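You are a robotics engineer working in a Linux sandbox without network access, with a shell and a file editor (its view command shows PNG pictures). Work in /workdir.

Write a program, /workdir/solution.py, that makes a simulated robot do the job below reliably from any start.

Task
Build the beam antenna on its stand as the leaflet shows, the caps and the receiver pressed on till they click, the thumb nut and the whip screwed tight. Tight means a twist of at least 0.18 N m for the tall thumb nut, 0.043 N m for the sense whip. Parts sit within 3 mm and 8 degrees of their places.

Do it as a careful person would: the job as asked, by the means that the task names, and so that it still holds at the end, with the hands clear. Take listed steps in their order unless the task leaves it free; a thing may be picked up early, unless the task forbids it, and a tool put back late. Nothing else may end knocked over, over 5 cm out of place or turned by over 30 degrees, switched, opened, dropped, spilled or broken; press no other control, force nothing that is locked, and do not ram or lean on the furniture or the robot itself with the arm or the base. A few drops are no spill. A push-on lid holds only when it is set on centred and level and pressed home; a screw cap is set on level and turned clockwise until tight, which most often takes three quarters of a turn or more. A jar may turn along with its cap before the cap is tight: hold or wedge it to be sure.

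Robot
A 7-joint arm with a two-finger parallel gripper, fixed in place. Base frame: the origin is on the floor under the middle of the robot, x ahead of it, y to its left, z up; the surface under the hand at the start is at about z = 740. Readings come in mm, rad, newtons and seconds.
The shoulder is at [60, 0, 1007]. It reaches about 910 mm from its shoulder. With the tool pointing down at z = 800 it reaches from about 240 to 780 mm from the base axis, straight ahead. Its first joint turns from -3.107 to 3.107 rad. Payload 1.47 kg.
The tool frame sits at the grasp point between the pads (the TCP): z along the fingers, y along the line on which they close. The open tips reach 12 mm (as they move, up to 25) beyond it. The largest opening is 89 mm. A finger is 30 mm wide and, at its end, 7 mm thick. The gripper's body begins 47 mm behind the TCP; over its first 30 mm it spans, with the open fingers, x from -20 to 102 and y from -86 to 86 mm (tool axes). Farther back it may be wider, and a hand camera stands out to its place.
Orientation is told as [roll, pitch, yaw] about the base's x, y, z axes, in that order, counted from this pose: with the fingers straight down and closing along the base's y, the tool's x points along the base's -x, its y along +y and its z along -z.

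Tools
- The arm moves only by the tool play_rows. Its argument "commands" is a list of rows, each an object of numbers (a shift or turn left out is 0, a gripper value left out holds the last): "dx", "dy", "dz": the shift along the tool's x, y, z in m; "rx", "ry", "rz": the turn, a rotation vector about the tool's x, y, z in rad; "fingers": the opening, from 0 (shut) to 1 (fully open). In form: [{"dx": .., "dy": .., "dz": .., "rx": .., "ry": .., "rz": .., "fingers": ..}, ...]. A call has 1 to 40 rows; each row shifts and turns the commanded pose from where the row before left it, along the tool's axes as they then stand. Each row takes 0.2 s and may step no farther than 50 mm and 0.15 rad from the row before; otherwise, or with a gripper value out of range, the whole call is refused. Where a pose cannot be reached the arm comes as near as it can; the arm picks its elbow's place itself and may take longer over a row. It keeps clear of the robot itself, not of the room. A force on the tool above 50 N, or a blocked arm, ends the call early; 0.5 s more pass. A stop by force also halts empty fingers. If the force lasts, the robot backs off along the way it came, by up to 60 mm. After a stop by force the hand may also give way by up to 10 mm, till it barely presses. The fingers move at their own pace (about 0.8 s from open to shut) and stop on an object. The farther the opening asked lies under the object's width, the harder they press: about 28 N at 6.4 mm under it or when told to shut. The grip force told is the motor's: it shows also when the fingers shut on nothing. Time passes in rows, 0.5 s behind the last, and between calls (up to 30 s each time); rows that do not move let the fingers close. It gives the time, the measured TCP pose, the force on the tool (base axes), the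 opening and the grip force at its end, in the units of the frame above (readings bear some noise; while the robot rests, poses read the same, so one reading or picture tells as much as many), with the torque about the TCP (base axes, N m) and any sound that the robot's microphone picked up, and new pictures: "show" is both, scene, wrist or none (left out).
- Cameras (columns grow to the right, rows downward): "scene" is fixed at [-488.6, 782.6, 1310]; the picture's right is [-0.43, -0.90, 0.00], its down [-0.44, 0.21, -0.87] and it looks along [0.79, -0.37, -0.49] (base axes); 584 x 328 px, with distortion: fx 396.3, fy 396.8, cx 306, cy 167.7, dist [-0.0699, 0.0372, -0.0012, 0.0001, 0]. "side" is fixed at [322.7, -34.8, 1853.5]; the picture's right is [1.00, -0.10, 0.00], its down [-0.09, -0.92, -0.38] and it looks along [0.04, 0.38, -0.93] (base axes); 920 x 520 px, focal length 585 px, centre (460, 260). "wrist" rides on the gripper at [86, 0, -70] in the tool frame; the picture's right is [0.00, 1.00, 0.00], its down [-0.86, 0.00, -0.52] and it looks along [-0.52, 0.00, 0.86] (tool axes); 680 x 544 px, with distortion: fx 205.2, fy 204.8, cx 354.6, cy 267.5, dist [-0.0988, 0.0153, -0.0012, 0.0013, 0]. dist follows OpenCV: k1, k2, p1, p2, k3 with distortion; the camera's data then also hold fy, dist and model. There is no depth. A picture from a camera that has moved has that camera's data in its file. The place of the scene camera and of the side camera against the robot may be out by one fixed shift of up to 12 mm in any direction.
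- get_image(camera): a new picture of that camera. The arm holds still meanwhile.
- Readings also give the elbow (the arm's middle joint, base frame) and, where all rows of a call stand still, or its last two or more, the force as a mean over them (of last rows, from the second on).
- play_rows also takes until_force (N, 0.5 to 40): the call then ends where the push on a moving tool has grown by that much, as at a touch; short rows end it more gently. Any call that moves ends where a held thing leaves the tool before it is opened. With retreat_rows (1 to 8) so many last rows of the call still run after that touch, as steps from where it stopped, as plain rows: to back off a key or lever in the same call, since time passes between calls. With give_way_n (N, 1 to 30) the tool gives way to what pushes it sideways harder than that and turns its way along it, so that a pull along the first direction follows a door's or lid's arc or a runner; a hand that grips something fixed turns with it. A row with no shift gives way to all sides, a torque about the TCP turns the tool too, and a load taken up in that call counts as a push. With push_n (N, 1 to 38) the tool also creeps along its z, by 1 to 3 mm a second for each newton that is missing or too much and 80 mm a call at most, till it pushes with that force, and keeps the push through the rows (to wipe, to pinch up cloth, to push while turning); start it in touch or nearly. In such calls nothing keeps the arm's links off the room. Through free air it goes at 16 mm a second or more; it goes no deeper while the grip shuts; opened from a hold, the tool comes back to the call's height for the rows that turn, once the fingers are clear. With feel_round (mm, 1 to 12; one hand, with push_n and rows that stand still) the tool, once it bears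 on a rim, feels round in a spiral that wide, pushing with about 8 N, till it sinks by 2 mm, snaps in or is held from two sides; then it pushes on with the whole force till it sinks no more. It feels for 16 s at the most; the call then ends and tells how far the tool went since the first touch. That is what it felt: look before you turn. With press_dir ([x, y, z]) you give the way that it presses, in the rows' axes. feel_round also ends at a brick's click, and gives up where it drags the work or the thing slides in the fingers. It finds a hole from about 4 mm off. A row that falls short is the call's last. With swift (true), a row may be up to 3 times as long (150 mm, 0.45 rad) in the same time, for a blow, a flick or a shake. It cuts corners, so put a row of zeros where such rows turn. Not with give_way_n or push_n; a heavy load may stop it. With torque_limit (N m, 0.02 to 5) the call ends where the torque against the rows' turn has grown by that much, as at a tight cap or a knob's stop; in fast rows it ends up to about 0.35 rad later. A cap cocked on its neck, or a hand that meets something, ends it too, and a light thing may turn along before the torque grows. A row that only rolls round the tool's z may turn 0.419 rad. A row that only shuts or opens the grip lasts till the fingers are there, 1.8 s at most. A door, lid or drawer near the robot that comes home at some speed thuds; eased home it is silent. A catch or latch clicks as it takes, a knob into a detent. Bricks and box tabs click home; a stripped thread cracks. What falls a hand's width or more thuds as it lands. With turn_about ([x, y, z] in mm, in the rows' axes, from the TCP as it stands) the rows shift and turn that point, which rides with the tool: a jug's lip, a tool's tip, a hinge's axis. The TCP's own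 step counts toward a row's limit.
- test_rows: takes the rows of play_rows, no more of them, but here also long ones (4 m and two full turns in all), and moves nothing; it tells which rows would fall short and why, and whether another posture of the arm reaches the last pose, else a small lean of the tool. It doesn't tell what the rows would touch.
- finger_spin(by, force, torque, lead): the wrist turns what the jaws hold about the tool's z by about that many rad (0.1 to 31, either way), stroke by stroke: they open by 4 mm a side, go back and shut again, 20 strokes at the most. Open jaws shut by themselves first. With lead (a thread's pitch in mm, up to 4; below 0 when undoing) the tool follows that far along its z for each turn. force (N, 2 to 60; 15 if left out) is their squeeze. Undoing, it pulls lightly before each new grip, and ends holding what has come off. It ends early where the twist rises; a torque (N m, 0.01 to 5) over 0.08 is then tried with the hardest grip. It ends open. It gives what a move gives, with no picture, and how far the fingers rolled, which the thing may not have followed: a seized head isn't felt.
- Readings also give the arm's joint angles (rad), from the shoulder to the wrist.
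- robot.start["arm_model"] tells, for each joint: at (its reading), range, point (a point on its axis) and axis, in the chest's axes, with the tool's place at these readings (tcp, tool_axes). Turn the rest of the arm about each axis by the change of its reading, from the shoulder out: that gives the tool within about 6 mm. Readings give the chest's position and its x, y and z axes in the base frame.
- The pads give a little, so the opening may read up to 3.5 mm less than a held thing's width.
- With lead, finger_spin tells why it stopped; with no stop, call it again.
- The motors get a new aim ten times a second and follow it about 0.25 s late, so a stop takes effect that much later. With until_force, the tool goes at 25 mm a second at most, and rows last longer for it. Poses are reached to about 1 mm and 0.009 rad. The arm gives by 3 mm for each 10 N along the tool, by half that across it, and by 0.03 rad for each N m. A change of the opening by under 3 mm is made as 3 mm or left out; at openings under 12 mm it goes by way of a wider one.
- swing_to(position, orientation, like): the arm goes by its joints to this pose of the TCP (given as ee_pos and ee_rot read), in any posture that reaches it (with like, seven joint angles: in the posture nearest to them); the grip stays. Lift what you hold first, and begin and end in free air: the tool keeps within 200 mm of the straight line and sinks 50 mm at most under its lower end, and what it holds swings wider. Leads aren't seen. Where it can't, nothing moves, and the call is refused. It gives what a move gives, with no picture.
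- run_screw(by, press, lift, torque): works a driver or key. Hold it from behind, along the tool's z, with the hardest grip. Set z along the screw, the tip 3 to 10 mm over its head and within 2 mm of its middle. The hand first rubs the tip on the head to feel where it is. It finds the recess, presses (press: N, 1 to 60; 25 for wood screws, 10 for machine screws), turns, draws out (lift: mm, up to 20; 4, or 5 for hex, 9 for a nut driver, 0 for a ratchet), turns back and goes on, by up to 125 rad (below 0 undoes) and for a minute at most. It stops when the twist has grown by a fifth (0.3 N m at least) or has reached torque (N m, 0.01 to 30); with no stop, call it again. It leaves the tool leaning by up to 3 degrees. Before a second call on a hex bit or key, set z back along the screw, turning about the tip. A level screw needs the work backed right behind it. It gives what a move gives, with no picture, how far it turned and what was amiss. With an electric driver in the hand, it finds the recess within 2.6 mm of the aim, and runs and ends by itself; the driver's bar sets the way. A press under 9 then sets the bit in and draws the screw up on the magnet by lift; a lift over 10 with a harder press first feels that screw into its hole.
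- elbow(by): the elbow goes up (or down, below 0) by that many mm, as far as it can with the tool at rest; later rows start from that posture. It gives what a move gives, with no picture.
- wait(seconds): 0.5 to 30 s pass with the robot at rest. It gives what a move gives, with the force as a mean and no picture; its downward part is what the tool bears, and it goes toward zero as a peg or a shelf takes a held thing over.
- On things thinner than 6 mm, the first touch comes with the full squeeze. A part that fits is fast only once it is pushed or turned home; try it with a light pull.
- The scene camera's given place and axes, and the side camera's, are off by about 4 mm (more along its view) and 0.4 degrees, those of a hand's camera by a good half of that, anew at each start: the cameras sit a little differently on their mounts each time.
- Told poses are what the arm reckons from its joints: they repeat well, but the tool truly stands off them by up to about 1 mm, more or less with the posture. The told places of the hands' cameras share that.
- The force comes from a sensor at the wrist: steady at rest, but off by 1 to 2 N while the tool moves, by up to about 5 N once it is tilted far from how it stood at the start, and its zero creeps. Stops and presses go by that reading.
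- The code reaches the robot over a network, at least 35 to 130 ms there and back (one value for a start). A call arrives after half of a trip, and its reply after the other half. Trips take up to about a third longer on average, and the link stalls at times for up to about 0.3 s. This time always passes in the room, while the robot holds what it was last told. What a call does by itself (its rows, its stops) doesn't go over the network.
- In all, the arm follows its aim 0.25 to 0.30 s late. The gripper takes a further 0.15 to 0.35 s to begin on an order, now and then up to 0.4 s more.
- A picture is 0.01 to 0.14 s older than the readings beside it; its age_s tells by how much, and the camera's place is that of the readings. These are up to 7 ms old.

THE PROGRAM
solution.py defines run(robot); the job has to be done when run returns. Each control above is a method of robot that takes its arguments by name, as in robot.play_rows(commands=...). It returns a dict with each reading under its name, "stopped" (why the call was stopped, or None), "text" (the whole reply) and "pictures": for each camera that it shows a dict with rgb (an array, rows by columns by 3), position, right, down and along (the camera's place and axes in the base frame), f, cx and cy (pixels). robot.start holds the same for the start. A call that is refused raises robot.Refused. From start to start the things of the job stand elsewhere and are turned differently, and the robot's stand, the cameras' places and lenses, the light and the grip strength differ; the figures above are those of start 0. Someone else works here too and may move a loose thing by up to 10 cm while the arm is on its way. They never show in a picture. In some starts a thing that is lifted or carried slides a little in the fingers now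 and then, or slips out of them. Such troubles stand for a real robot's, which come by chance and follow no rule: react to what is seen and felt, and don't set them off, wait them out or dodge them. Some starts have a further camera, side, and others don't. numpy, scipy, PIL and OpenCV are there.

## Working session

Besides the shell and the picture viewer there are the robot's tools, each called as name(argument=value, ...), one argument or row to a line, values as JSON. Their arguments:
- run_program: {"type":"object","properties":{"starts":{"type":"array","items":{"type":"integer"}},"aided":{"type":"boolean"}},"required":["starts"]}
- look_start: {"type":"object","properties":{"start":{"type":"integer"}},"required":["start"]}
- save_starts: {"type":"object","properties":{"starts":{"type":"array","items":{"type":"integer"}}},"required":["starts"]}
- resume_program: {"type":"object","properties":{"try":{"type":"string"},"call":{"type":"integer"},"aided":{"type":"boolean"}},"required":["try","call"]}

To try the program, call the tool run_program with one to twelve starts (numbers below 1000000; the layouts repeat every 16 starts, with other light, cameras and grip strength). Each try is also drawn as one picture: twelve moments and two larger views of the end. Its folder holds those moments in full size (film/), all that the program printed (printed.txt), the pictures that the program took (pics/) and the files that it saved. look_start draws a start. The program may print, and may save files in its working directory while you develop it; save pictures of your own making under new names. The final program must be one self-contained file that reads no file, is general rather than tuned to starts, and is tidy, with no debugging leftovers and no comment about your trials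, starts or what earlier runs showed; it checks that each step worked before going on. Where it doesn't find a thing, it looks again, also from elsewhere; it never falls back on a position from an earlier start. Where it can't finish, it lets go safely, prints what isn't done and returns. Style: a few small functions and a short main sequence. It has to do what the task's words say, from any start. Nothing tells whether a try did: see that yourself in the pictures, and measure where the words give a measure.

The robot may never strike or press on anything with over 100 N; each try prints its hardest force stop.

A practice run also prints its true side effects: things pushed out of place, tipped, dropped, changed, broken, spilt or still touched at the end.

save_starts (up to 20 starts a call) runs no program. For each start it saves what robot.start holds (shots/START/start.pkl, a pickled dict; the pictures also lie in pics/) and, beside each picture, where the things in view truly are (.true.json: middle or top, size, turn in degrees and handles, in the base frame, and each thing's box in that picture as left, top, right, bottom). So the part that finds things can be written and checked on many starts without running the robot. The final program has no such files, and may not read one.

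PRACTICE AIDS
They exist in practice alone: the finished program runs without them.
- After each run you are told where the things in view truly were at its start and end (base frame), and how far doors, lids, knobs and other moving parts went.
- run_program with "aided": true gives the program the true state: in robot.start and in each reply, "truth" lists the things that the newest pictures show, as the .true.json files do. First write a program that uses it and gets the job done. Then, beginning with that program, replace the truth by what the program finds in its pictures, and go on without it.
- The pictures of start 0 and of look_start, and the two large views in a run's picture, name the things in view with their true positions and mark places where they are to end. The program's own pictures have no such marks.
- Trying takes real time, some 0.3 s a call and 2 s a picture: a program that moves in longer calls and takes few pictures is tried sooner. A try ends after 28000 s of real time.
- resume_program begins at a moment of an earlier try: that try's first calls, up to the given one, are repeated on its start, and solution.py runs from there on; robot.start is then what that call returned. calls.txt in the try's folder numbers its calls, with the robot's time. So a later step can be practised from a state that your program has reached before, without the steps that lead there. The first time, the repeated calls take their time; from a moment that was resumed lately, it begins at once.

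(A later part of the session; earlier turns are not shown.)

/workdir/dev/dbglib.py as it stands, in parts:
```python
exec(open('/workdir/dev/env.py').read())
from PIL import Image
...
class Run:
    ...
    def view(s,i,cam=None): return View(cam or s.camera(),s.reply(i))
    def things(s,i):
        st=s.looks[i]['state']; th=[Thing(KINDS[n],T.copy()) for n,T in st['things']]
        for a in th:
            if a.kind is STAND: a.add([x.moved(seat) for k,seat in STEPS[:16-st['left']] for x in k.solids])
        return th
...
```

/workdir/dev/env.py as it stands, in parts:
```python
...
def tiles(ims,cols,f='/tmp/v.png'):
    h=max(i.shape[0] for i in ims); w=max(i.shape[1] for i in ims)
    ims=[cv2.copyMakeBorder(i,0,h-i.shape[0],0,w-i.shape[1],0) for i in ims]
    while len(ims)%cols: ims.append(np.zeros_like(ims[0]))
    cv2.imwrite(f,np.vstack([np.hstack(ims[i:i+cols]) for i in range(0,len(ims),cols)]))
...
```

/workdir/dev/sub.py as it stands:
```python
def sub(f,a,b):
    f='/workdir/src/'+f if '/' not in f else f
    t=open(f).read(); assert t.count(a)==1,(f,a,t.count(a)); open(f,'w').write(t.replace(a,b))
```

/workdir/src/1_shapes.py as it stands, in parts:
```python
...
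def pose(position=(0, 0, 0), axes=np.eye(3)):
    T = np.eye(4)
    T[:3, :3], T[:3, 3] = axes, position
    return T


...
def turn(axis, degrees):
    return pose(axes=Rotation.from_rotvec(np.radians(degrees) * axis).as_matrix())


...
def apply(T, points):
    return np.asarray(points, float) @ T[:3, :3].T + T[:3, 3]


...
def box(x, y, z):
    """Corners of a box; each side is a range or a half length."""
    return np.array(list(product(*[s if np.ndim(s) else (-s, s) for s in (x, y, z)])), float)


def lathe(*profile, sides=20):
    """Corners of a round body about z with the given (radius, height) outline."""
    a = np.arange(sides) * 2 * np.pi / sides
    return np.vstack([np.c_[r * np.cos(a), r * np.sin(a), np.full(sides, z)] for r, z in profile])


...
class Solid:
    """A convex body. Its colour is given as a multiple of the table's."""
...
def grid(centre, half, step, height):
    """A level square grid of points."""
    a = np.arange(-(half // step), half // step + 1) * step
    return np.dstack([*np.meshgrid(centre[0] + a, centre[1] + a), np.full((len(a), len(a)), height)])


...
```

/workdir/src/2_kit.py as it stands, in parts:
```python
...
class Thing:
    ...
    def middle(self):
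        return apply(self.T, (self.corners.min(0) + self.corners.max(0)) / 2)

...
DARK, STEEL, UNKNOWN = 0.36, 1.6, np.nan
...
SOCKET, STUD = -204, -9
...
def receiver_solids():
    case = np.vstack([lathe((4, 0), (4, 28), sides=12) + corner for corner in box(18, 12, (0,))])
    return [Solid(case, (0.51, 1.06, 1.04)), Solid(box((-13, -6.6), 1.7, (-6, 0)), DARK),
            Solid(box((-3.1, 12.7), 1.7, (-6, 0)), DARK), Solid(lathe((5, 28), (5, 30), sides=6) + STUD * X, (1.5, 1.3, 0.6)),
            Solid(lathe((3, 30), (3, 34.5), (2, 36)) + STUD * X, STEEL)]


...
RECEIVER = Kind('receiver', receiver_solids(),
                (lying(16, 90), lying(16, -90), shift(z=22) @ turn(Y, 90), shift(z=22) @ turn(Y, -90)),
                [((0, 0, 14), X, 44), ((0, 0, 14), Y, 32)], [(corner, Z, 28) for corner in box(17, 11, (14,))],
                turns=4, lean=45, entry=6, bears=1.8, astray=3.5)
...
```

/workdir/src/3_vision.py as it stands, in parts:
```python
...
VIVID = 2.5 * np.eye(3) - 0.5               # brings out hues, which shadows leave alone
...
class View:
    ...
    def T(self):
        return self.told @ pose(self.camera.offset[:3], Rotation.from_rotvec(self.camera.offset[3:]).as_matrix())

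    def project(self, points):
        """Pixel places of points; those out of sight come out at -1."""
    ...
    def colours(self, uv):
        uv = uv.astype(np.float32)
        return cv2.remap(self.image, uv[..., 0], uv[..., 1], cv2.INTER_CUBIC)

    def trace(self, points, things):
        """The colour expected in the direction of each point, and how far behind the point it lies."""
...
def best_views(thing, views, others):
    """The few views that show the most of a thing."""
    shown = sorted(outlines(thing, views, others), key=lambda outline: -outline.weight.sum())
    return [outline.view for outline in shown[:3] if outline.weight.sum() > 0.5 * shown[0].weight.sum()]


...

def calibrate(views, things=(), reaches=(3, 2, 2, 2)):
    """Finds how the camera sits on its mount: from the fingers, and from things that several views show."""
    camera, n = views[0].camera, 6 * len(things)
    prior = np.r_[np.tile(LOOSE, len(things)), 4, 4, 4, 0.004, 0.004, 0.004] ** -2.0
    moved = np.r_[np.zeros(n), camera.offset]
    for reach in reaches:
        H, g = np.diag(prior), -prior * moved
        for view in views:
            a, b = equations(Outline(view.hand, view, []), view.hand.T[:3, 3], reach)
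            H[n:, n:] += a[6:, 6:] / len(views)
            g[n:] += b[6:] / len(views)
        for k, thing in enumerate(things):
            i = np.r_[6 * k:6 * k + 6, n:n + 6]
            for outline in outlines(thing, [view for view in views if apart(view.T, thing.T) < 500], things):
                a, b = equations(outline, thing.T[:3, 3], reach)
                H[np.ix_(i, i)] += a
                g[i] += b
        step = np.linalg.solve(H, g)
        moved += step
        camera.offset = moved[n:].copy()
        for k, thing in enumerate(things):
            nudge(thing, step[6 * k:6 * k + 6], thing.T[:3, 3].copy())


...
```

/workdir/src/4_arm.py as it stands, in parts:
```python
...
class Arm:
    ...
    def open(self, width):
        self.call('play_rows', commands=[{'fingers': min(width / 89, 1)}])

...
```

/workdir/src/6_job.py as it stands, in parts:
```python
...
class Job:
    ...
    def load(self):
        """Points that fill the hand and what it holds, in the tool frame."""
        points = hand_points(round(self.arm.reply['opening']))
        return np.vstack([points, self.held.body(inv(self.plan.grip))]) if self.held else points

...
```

View /tmp/v.png

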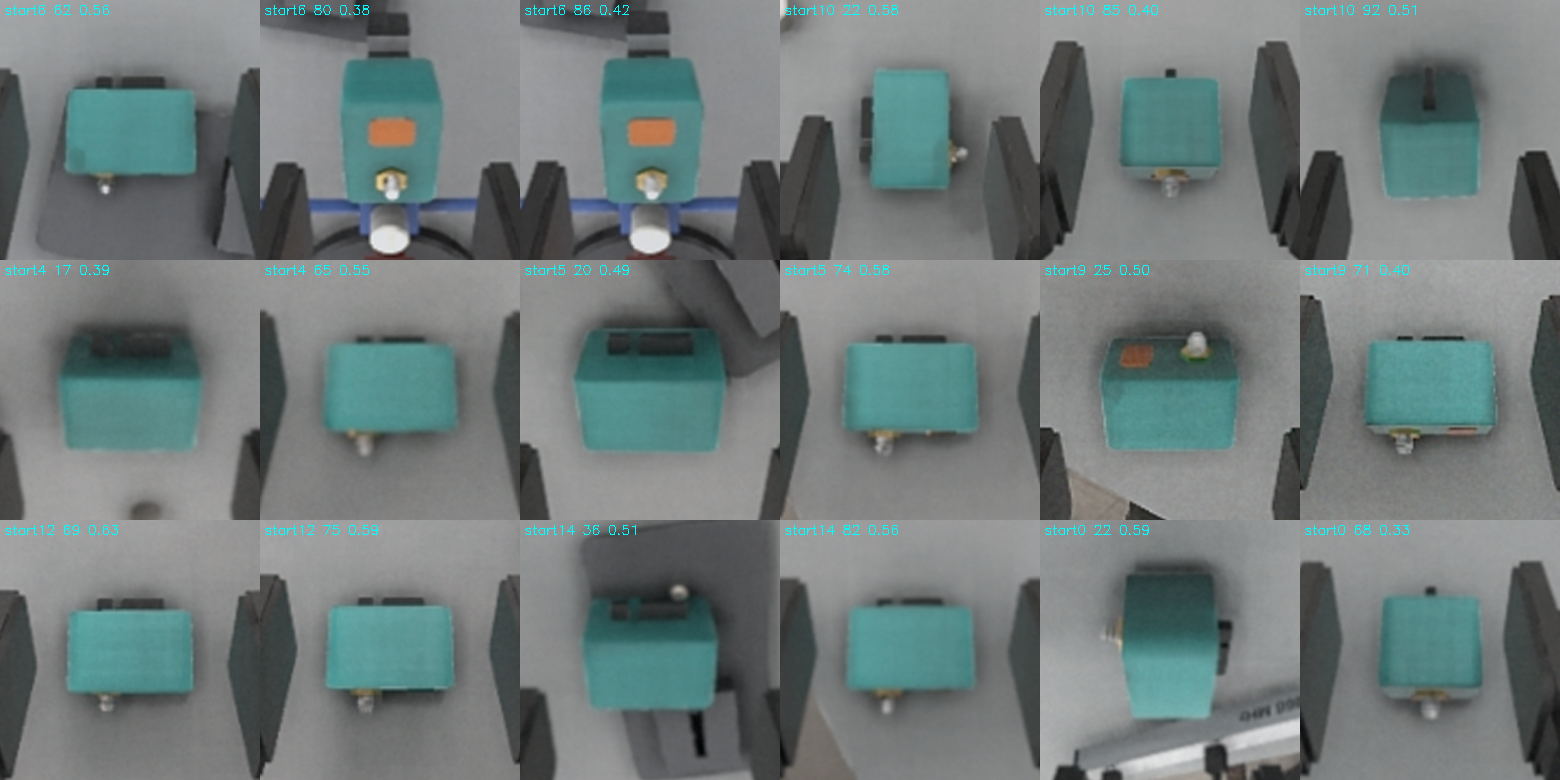

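```bash
cd /workdir; python3 - <<'P'
exec(open('dev/sub.py').read())
sub('2_kit.py','''            Solid(lathe((3, 30), (3, 34.5), (2, 36)) + STUD * X, STEEL)]''','''            Solid(lathe((3, 30), (3, 34.5), (2, 36)) + STUD * X, STEEL), Solid(box((6, 16), 8, (27, 28.2)), (1.6, 0.9, 0.5))]''')
sub('3_vision.py','''def calibrate(''','''def asymmetry(thing, view, others):
    """By how many pixels a view favours a thing as it is thought to lie over its being half turned about its z."""
    sight = thing.middle() - view.T[:3, 3]
    facing = pose(thing.middle(), Rotation.align_vectors([sight], [Z])[0].as_matrix())
    points = apply(facing, grid((0, 0), thing.radius, norm(sight) / view.focal[0], 0).reshape(-1, 3))
    points = points[view.project(points)[:, 0] > 0]
    a, b = (view.trace(points, [Thing(thing.kind, thing.T @ turn(Z, angle)), *others])[0] @ VIVID for angle in (0, 180))
    differ = norm(a - b, axis=1) > 0.3
    if not differ.any():
        return 0
    real, a, b = view.colours(view.project(points[differ])[:, None])[:, 0] @ VIVID, a[differ], b[differ]
    return np.clip(((2 * real - a - b) * (a - b)).sum(1) / ((a - b) ** 2).sum(1), -1, 1).sum()


def calibrate(''')
P
cat > /tmp/r.py <<'P'
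exec(open('/workdir/dev/dbglib.py').read())
for name in sys.argv[1:]:
    R=Run(name); out=[]
    th=R.things(9); p=[t for t in th if t.kind is RECEIVER][0]; o=[t for t in th if t is not p]
    out.append('survey '+' '.join(f'{asymmetry(p,v,o):.0f}' for v in best_views(p,[R.view(i) for i in range(5)],o)))
    for i,l in enumerate(R.looks):
        f=[x for x in l['fits'] if x[0]=='receiver']
        if f:
            th=R.things(i); p=Thing(RECEIVER,f[0][2]); o=[t for t in th if t.kind is not RECEIVER]
            out.append(f"{l['by'][:3]}{i}:{asymmetry(p,R.view(i),o):.0f}")
    print(name,' '.join(out))
P
(python3 /tmp/r.py 033_start1 033_start2 033_start3 034_start{0,4,5,6} > /tmp/a.txt & python3 /tmp/r.py 034_start{7,8,9,10,12,13,14,15} > /tmp/b.txt; wait); cat /tmp/a.txt /tmp/b.txt
```

```text
033_start1 survey -2 0 10 loc62:2 car63:18 ins64:156
033_start2 survey 2 16 3 loc65:19 car66:-51 ins67:111
033_start3 survey 0 12 loc28:40 car29:48 loc82:21 car83:85 loc84:10 car85:-35 ins86:221
034_start0 survey 4 1 0 loc22:25 car23:-59 loc68:5 car69:68 ins70:268
034_start4 survey 3 -1 19 loc17:14 car18:58 loc65:17 car66:31 ins67:196
034_start5 survey -3 5 -1 loc20:28 car21:56 loc74:20 car75:-93 ins76:202
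034_start6 survey -8 1 loc62:-38 car63:-137 ins64:-72 loc80:-206 loc86:-213 loc92:1 loc98:-182
034_start7 survey 27 13 loc20:11 car21:50
034_start8 survey 10 -0 20 loc22:-2 car23:41
034_start9 survey -2 -3 loc25:179 car26:507 loc71:6 car72:44 ins73:267
034_start10 survey 4 0 1 loc22:11 car23:68 loc85:-10 car86:-89 loc92:-2 car93:-15 loc94:89 loc100:2 loc106:4 loc112:-2 loc118:-4 loc124:5
034_start12 survey 1 1 9 loc69:8 loc75:23 car76:63 ins77:160
034_start13 survey 0 12 -4 loc18:7 car19:49
034_start14 survey 1 21 loc36:40 car37:40 loc82:15 car83:-92 ins84:134
034_start15 survey -1 3 2 loc21:157 car22:555 loc74:5 car75:25 ins76:59
```

```bash
cd /workdir; cat > /tmp/r0.py <<'P'
exec(open('/workdir/dev/dbglib.py').read())
def pix(thing,view,others):
    sight=thing.middle()-view.T[:3,3]; facing=pose(thing.middle(),Rotation.align_vectors([sight],[Z])[0].as_matrix())
    g=grid((0,0),thing.radius,norm(sight)/view.focal[0],0); points=apply(facing,g.reshape(-1,3)); uv=view.project(points)
    (a,da),(b,db)=(view.trace(points,[Thing(thing.kind,thing.T@turn(Z,angle)),*others]) for angle in (0,180))
    real=view.colours(uv[:,None])[:,0]; real[uv[:,0]<0]=np.nan
    return [x.reshape(g.shape).astype(np.float32) for x in (real,a,b)]
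D=[]
for name in sys.argv[2:]:
    R=Run(name)
    th=R.things(9); p=[t for t in th if t.kind is RECEIVER][0]; o=[t for t in th if t is not p]
    for v in best_views(p,[R.view(i) for i in range(5)],o): D.append((name,'sur',0,pix(p,v,o)))
    for i,l in enumerate(R.looks):
        f=[x for x in l['fits'] if x[0]=='receiver']
        if f: D.append((name,l['by'][:3],i,pix(Thing(RECEIVER,f[0][2]),R.view(i),[t for t in R.things(i) if t.kind is not RECEIVER])))
pickle.dump(D,open(sys.argv[1],'wb'))
P
(python3 /tmp/r0.py /tmp/da.pkl 033_start1 033_start2 033_start3 034_start{0,4,5,6} & python3 /tmp/r0.py /tmp/db.pkl 034_start{7,8,9,10,12,13,14,15}; wait)
cat > /tmp/r1.py <<'P'
exec(open('/workdir/dev/env.py').read())
D=pickle.load(open('/tmp/da.pkl','rb'))+pickle.load(open('/tmp/db.pkl','rb')); ims=[]
for name,by,i,(r,a,b) in D:
    if by=='loc' and (name[-2:] in('t1','t9','t8','10','15') or i==68) and i<101:
        im=np.hstack([cv2.resize(np.uint8(np.clip(np.nan_to_num(x)*0.55,0,1)**0.8*255),(190,190))[:,:,::-1] for x in (r,a)]).copy(); cv2.putText(im,f'{name} {i}',(4,14),0,.45,(255,255,0),1); ims.append(im)
tiles(ims[:12],4)
P
python3 /tmp/r1.py
```

```text
(no output)
```

View /tmp/v.png

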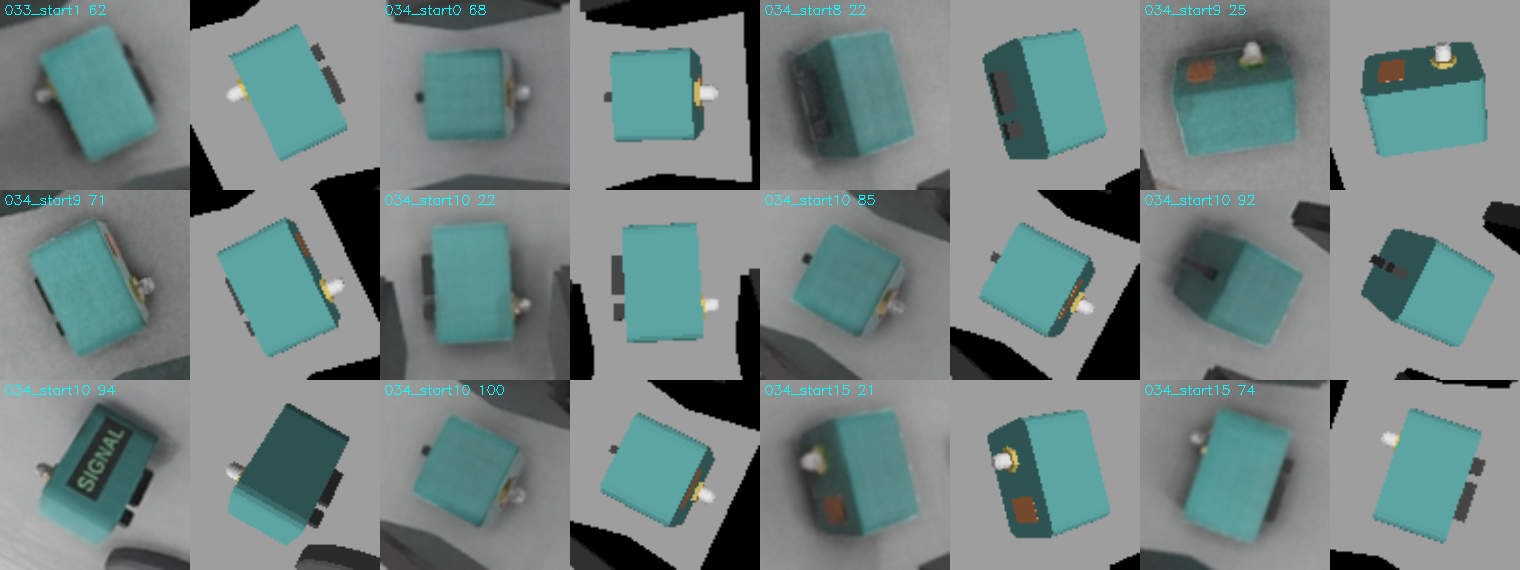

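```bash
cd /workdir; wc -l src/*
```

```text
  139 src/1_shapes.py
  127 src/2_kit.py
  321 src/3_vision.py
  186 src/4_arm.py
  128 src/5_plan.py
  365 src/6_job.py
 1266 total
```

```bash
cd /workdir; cat src/1_shapes.py src/2_kit.py
```

```text
"""Builds the beam antenna on its stand.

Things are found by fitting their shapes to pictures of the wrist camera. Each part is picked up, turned over on
the table if need be, lined up over its seat, lowered by touch and then pressed or screwed home.
Lengths are in mm, forces in N, and poses are 4 x 4 matrices in the base frame.
"""
from collections import Counter
from dataclasses import dataclass
from functools import lru_cache
from itertools import product

import cv2
import numpy as np
from numpy.linalg import inv, norm
from scipy.spatial import ConvexHull
from scipy.spatial.transform import Rotation

TABLE = 740.0
X, Y, Z = np.eye(3)


class Setback(Exception):
    """A step did not work out, and may be tried again."""


class Refusal(Setback):
    """The robot would not make a move."""


# ---------------------------------------------------------------- poses and solids

def pose(position=(0, 0, 0), axes=np.eye(3)):
    T = np.eye(4)
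    T[:3, :3], T[:3, 3] = axes, position
    return T


def shift(x=0.0, y=0.0, z=0.0):
    return pose((x, y, z))


def turn(axis, degrees):
    return pose(axes=Rotation.from_rotvec(np.radians(degrees) * axis).as_matrix())


def tool_pose(reply):
    return pose(reply['ee_pos'], Rotation.from_euler('xyz', reply['ee_rot']).as_matrix() * [-1, 1, -1])


def apply(T, points):
    return np.asarray(points, float) @ T[:3, :3].T + T[:3, 3]


def twist(A, B):
    """The rotation vector that turns pose A into pose B, in A's axes."""
    return Rotation.from_matrix(A[:3, :3].T @ B[:3, :3]).as_rotvec()


def apart(A, B):
    return norm(A[:3, 3] - B[:3, 3])


def bearing(v):
    return np.degrees(np.arctan2(v[1], v[0]))


def box(x, y, z):
    """Corners of a box; each side is a range or a half length."""
    return np.array(list(product(*[s if np.ndim(s) else (-s, s) for s in (x, y, z)])), float)


def lathe(*profile, sides=20):
    """Corners of a round body about z with the given (radius, height) outline."""
    a = np.arange(sides) * 2 * np.pi / sides
    return np.vstack([np.c_[r * np.cos(a), r * np.sin(a), np.full(sides, z)] for r, z in profile])


def cloud(bodies, spacing):
    """A lattice of points that fills the bounding box of each body."""
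    return np.vstack([list(product(*[np.linspace(a, b, int((b - a) / spacing) + 2) for a, b in zip(c.min(0), c.max(0))]))
                      for c in bodies])


class Solid:
    """A convex body. Its colour is given as a multiple of the table's."""

    def __init__(self, corners, colour):
        hull = ConvexHull(corners)
        self.corners, self.colour = corners, np.ones(3) * colour
        self.planes = np.unique(hull.equations.round(5), axis=0)
        self.centre = (corners.min(0) + corners.max(0)) / 2
        self.radius = norm(corners - self.centre, axis=1).max()
        normals = hull.equations[:, :3]
        edges = [(np.delete(hull.simplices[f], k), (f, g)) for f, beside in enumerate(hull.neighbors)
                 for k, g in enumerate(beside) if f < g and normals[f] @ normals[g] < 0.9999]
        self.edges, self.faces = corners[[e for e, _ in edges]], normals[[f for _, f in edges]]

    def moved(self, T):
        return Solid(apply(T, self.corners), self.colour)


def cast(things, origins, rays):
    """The distance along each ray to the first of the things or to the table, and the colour seen there."""
    origins = np.broadcast_to(origins, rays.shape)
    depth, colour = (origins[:, 2] - TABLE + 3) / np.maximum(-rays[:, 2], 1e-3), np.ones(rays.shape)

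    def passing(o, d, centre, radius):
        v = centre - o
        return np.nonzero(np.einsum('ij,ij->i', v, v) - np.einsum('ij,ij->i', v, d) ** 2 < radius ** 2)[0]

    for thing in things:
        near = passing(origins, rays, thing.T[:3, 3], thing.radius)
        o, d = apply(inv(thing.T), origins[near]), rays[near] @ thing.T[:3, :3]
        for solid in thing.solids if len(near) else ():
            i = passing(o, d, solid.centre, solid.radius)
            if len(i):
                slope = d[i] @ solid.planes[:, :3].T + 1e-9
                t = -(o[i] @ solid.planes[:, :3].T + solid.planes[:, 3]) / slope
                entry = np.where(slope < 0, t, 0)
                face, entry = entry.argmax(1), entry.max(1)
                hit = (entry < np.where(slope > 0, t, np.inf).min(1)) & (entry < depth[near[i]])
                light = 0.42 + 0.58 * np.clip(solid.planes[face[hit], :3] @ thing.T[2, :3], -0.3, 1)
                depth[near[i[hit]]], colour[near[i[hit]]] = entry[hit], np.outer(light, solid.colour)
    return depth, colour


def grid(centre, half, step, height):
    """A level square grid of points."""
    a = np.arange(-(half // step), half // step + 1) * step
    return np.dstack([*np.meshgrid(centre[0] + a, centre[1] + a), np.full((len(a), len(a)), height)])


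def from_above(things, cells):
    """The height and colour of the things over each cell of a grid."""
    origins = (cells * [1, 1, 0]).reshape(-1, 3) + (TABLE + 500) * Z
    depth, colour = cast(things, origins, np.broadcast_to(-Z, origins.shape))
    return np.float32(np.maximum(TABLE + 500 - depth, TABLE).reshape(cells.shape[:2])), colour.reshape(cells.shape)


# ---------------------------------------------------------------- the kit

@dataclass(eq=False)
class Kind:
    name: str
    solids: list
    rests: tuple = (np.eye(4),)     # the ways it can lie on the table, upright first
    holds: tuple = ()               # (point, closing axis, width) for the fingers
    corner_holds: tuple = ()        # weaker holds, good enough for moving it on the table
    round: bool = False             # the same all round its z
    turns: int = 2                  # how many headings look alike from afar
    lean: float = 0                 # how far from plumb the hand may be when it mounts it, in degrees
    entry: float = 0                # how high over its seat it first meets what it goes on
    bears: float = 0                # how high over its seat it comes to bear once it has found its way in
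    astray: float = 5               # from what height on it cannot have found its way in


class Thing:
    def __init__(self, kind, T):
        self.kind, self.T, self.solids, self.radius = kind, T, [], 0
        self.add(kind.solids)

    def add(self, solids):
        self.solids = self.solids + solids
        self.corners = np.vstack([solid.corners for solid in self.solids])
        self.radius = norm(self.corners, axis=1).max()

    def middle(self):
        return apply(self.T, (self.corners.min(0) + self.corners.max(0)) / 2)

    def body(self, T):
        """Points that would fill the thing at a pose."""
        return apply(T, cloud([solid.corners for solid in self.solids], 8))

    def touches(self, points, margin):
        local = apply(inv(self.T), points)
        return any(((local @ s.planes[:, :3].T + s.planes[:, 3]).max(1) < margin).any() for s in self.solids)

    def overlaps(self, other):
        return self.touches(apply(other.T, [solid.centre for solid in other.solids]), 2)


DARK, STEEL, UNKNOWN = 0.36, 1.6, np.nan
POSTS = (-150, -97, -44, 44, 110, 176)
SOCKET, STUD = -204, -9
ALL_ROUND = [turn(Z, a)[:3, 0] for a in range(0, 180, 15)]


def element(name, length, colour):
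    def rod(a, b):
        return apply(shift(z=7) @ turn(X, 90), lathe((3.3, a), (3.3, b), sides=12))

    end = length / 2
    solids = [Solid(box(11, 13, (0, 14)), colour), Solid(box(5.2, 3.7, (13, 14.1)), 0.2 * np.array(colour)),
              Solid(rod(8 - end, end - 8), colour)] + [Solid(rod(s * (end - 8), s * end), STEEL) for s in (1, -1)]
    return Kind(f'{name} element', solids, holds=[((0, 0, 8), X, 22)],
                corner_holds=[hold for s in (1, -1) for hold in (((8 * s, 0, 11), Y, 26), ((0, 45 * s, 7), X, 6.4))],
                turns=1, entry=22)


def stand_solids():
    wall = np.array([(x, y, z) for x in (-28, 28) for y, z in ((8.4, 50), (13.5, 50), (13.5, 61), (11, 61), (8.4, 58.5))])
    return [Solid(lathe((70, 0), (70, 13), (68, 15), sides=48), 0.48), Solid(lathe((15.8, 15), (15.8, 22)), 0.9),
            Solid(lathe((11, 22), (11, 44)), 0.9), Solid(box(28, 13.5, (44, 50)), DARK),
            Solid(wall, DARK), Solid(wall * [1, -1, 1], DARK), Solid(lathe((3.1, 61), (3.1, 73.5), (2, 75)), STEEL)]


def boom_solids():
    post = [Solid(box(4.9, 3.4, (16, 29.5)), DARK), Solid(lathe((2.4, 29.5), (2.4, 37), (1.4, 38), sides=12), DARK)]
    return [Solid(box((-228.5, 196.5), 8, (0, 16)), 1.6), Solid(box((-232, -228.5), 8, (0, 16)), DARK),
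            Solid(box((196.5, 200), 8, (0, 16)), DARK), Solid(lathe((3.3, 15), (3.3, 16.1)), DARK),
            Solid(box(18, 8, (16, 26)) + SOCKET * X, 0.45), Solid(box(13.5, 2, (25, 26.1)) + SOCKET * X, 0.16),
            *[solid.moved(shift(x)) for x in POSTS for solid in post]]


def receiver_solids():
    case = np.vstack([lathe((4, 0), (4, 28), sides=12) + corner for corner in box(18, 12, (0,))])
    return [Solid(case, (0.51, 1.06, 1.04)), Solid(box((-13, -6.6), 1.7, (-6, 0)), DARK),
            Solid(box((-3.1, 12.7), 1.7, (-6, 0)), DARK), Solid(lathe((5, 28), (5, 30), sides=6) + STUD * X, (1.5, 1.3, 0.6)),
            Solid(lathe((3, 30), (3, 34.5), (2, 36)) + STUD * X, STEEL), Solid(box((6, 16), 8, (27, 28.2)), (1.6, 0.9, 0.5))]


def lying(height, degrees):
    return shift(z=height) @ turn(X, degrees)


STAND = Kind('stand', stand_solids(), turns=13)
HOLDER = Kind('holder', [Solid(box(62, 32, (0, 4)), 0.6), Solid(box((3, 47), 19, (4, 16)), 0.6),
                         Solid(box((11, 39), 2, (15, 16.1)), 0.16), Solid(lathe((3, 4), (3, 12)) - 40 * X, STEEL)])
LEAFLET = Kind('leaflet', [Solid(apply(lying(4, -30), box(210, (0, 2), (0, 297))), 2.1)],
               (np.eye(4), turn(Z, 180)), turns=1)
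ROBOT = Kind('robot', [Solid(lathe((90, 0), (90, 220)), UNKNOWN)])
BOOM = Kind('boom', boom_solids(), holds=[((-50, 0, 8), Y, 16)], entry=25)
NUT = Kind('thumb nut', [Solid(lathe((7.1, 0), (7.1, 24.2)), DARK), Solid(lathe((12.7, 24.2), (12.7, 35)), DARK)],
           (np.eye(4), lying(7.3, 78)), [((0, 0, 30), a, 25) for a in ALL_ROUND], round=True, entry=9, bears=6, astray=7.8)
ELEMENTS = [element('blue', 176, (0.55, 0.78, 1.3)), element('red', 164, (1.42, 0.64, 0.6)),
            element('orange', 154, (1.58, 0.89, 0.45)), element('yellow', 148, (1.63, 1.38, 0.56)),
            element('green', 142, (0.55, 1.04, 0.66)), element('purple', 136, (1.01, 0.66, 1.19))]
CAP = Kind('cap', [Solid(lathe((8, 0), (8, 15)), 1.65)], (np.eye(4), lying(8, 90)),
           [((0, 0, 9), a, 16) for a in ALL_ROUND], round=True, entry=8, bears=1.3)
RECEIVER = Kind('receiver', receiver_solids(),
                (lying(16, 90), lying(16, -90), shift(z=22) @ turn(Y, 90), shift(z=22) @ turn(Y, -90)),
                [((0, 0, 14), X, 44), ((0, 0, 14), Y, 32)], [(corner, Z, 28) for corner in box(17, 11, (14,))],
                turns=4, lean=45, entry=6, bears=1.8, astray=3.5)
WHIP = Kind('whip', [Solid(lathe((7.3, 0), (7.2, 24), (5.2, 30)), DARK), Solid(lathe((5.2, 30), (4.9, 55), (3, 58)), DARK)],
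            (np.eye(4), lying(8.5, 93)), [((0, 0, 42), a, 10.3) for a in ALL_ROUND], round=True, entry=6, bears=3, astray=4.8)

STEPS = [(BOOM, shift(z=50)), (NUT, shift(z=66)),
         *[(kind, shift(x, z=66)) for kind, x in zip(ELEMENTS, POSTS)], *[(CAP, shift(x, z=80)) for x in POSTS],
         (RECEIVER, shift(SOCKET, z=76)), (WHIP, shift(SOCKET + STUD, z=106))]
ELBOW_ROOM = Solid(box((-300, -165), (-330, 0), (0, 60)), UNKNOWN)    # kept free for the hand beside the socket


def fingertip(opening):
    """How far the fingertips reach beyond the tool frame."""
    return np.sqrt(55 ** 2 - (opening / 2 - 9) ** 2) - 30


def hand_boxes(opening):
    """The pad, plate and rib of both fingers, then the rest of the hand, in the tool frame."""
    tip, y = fingertip(opening), opening / 2
    side = [box(13.7, (y, y + 2), (tip - 38, tip - 0.2)), box(15.3, (y + 2, y + 7.8), (tip - 38, tip)),
            box(10, (y + 2, y + 12.6), (tip - 38, tip - 11.7)), box(19, (y, y + 22), (tip - 50, tip - 36))]
    return [*[b * [1, s, 1] for b in side for s in (1, -1)], box(19, y + 34, (-47, tip - 50)),
            box(20, 59 + 0.3 * opening, (-95, -47)), box((-20, 102), 45, (-100, -47)), box(40, 40, (-250, -80))]
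```

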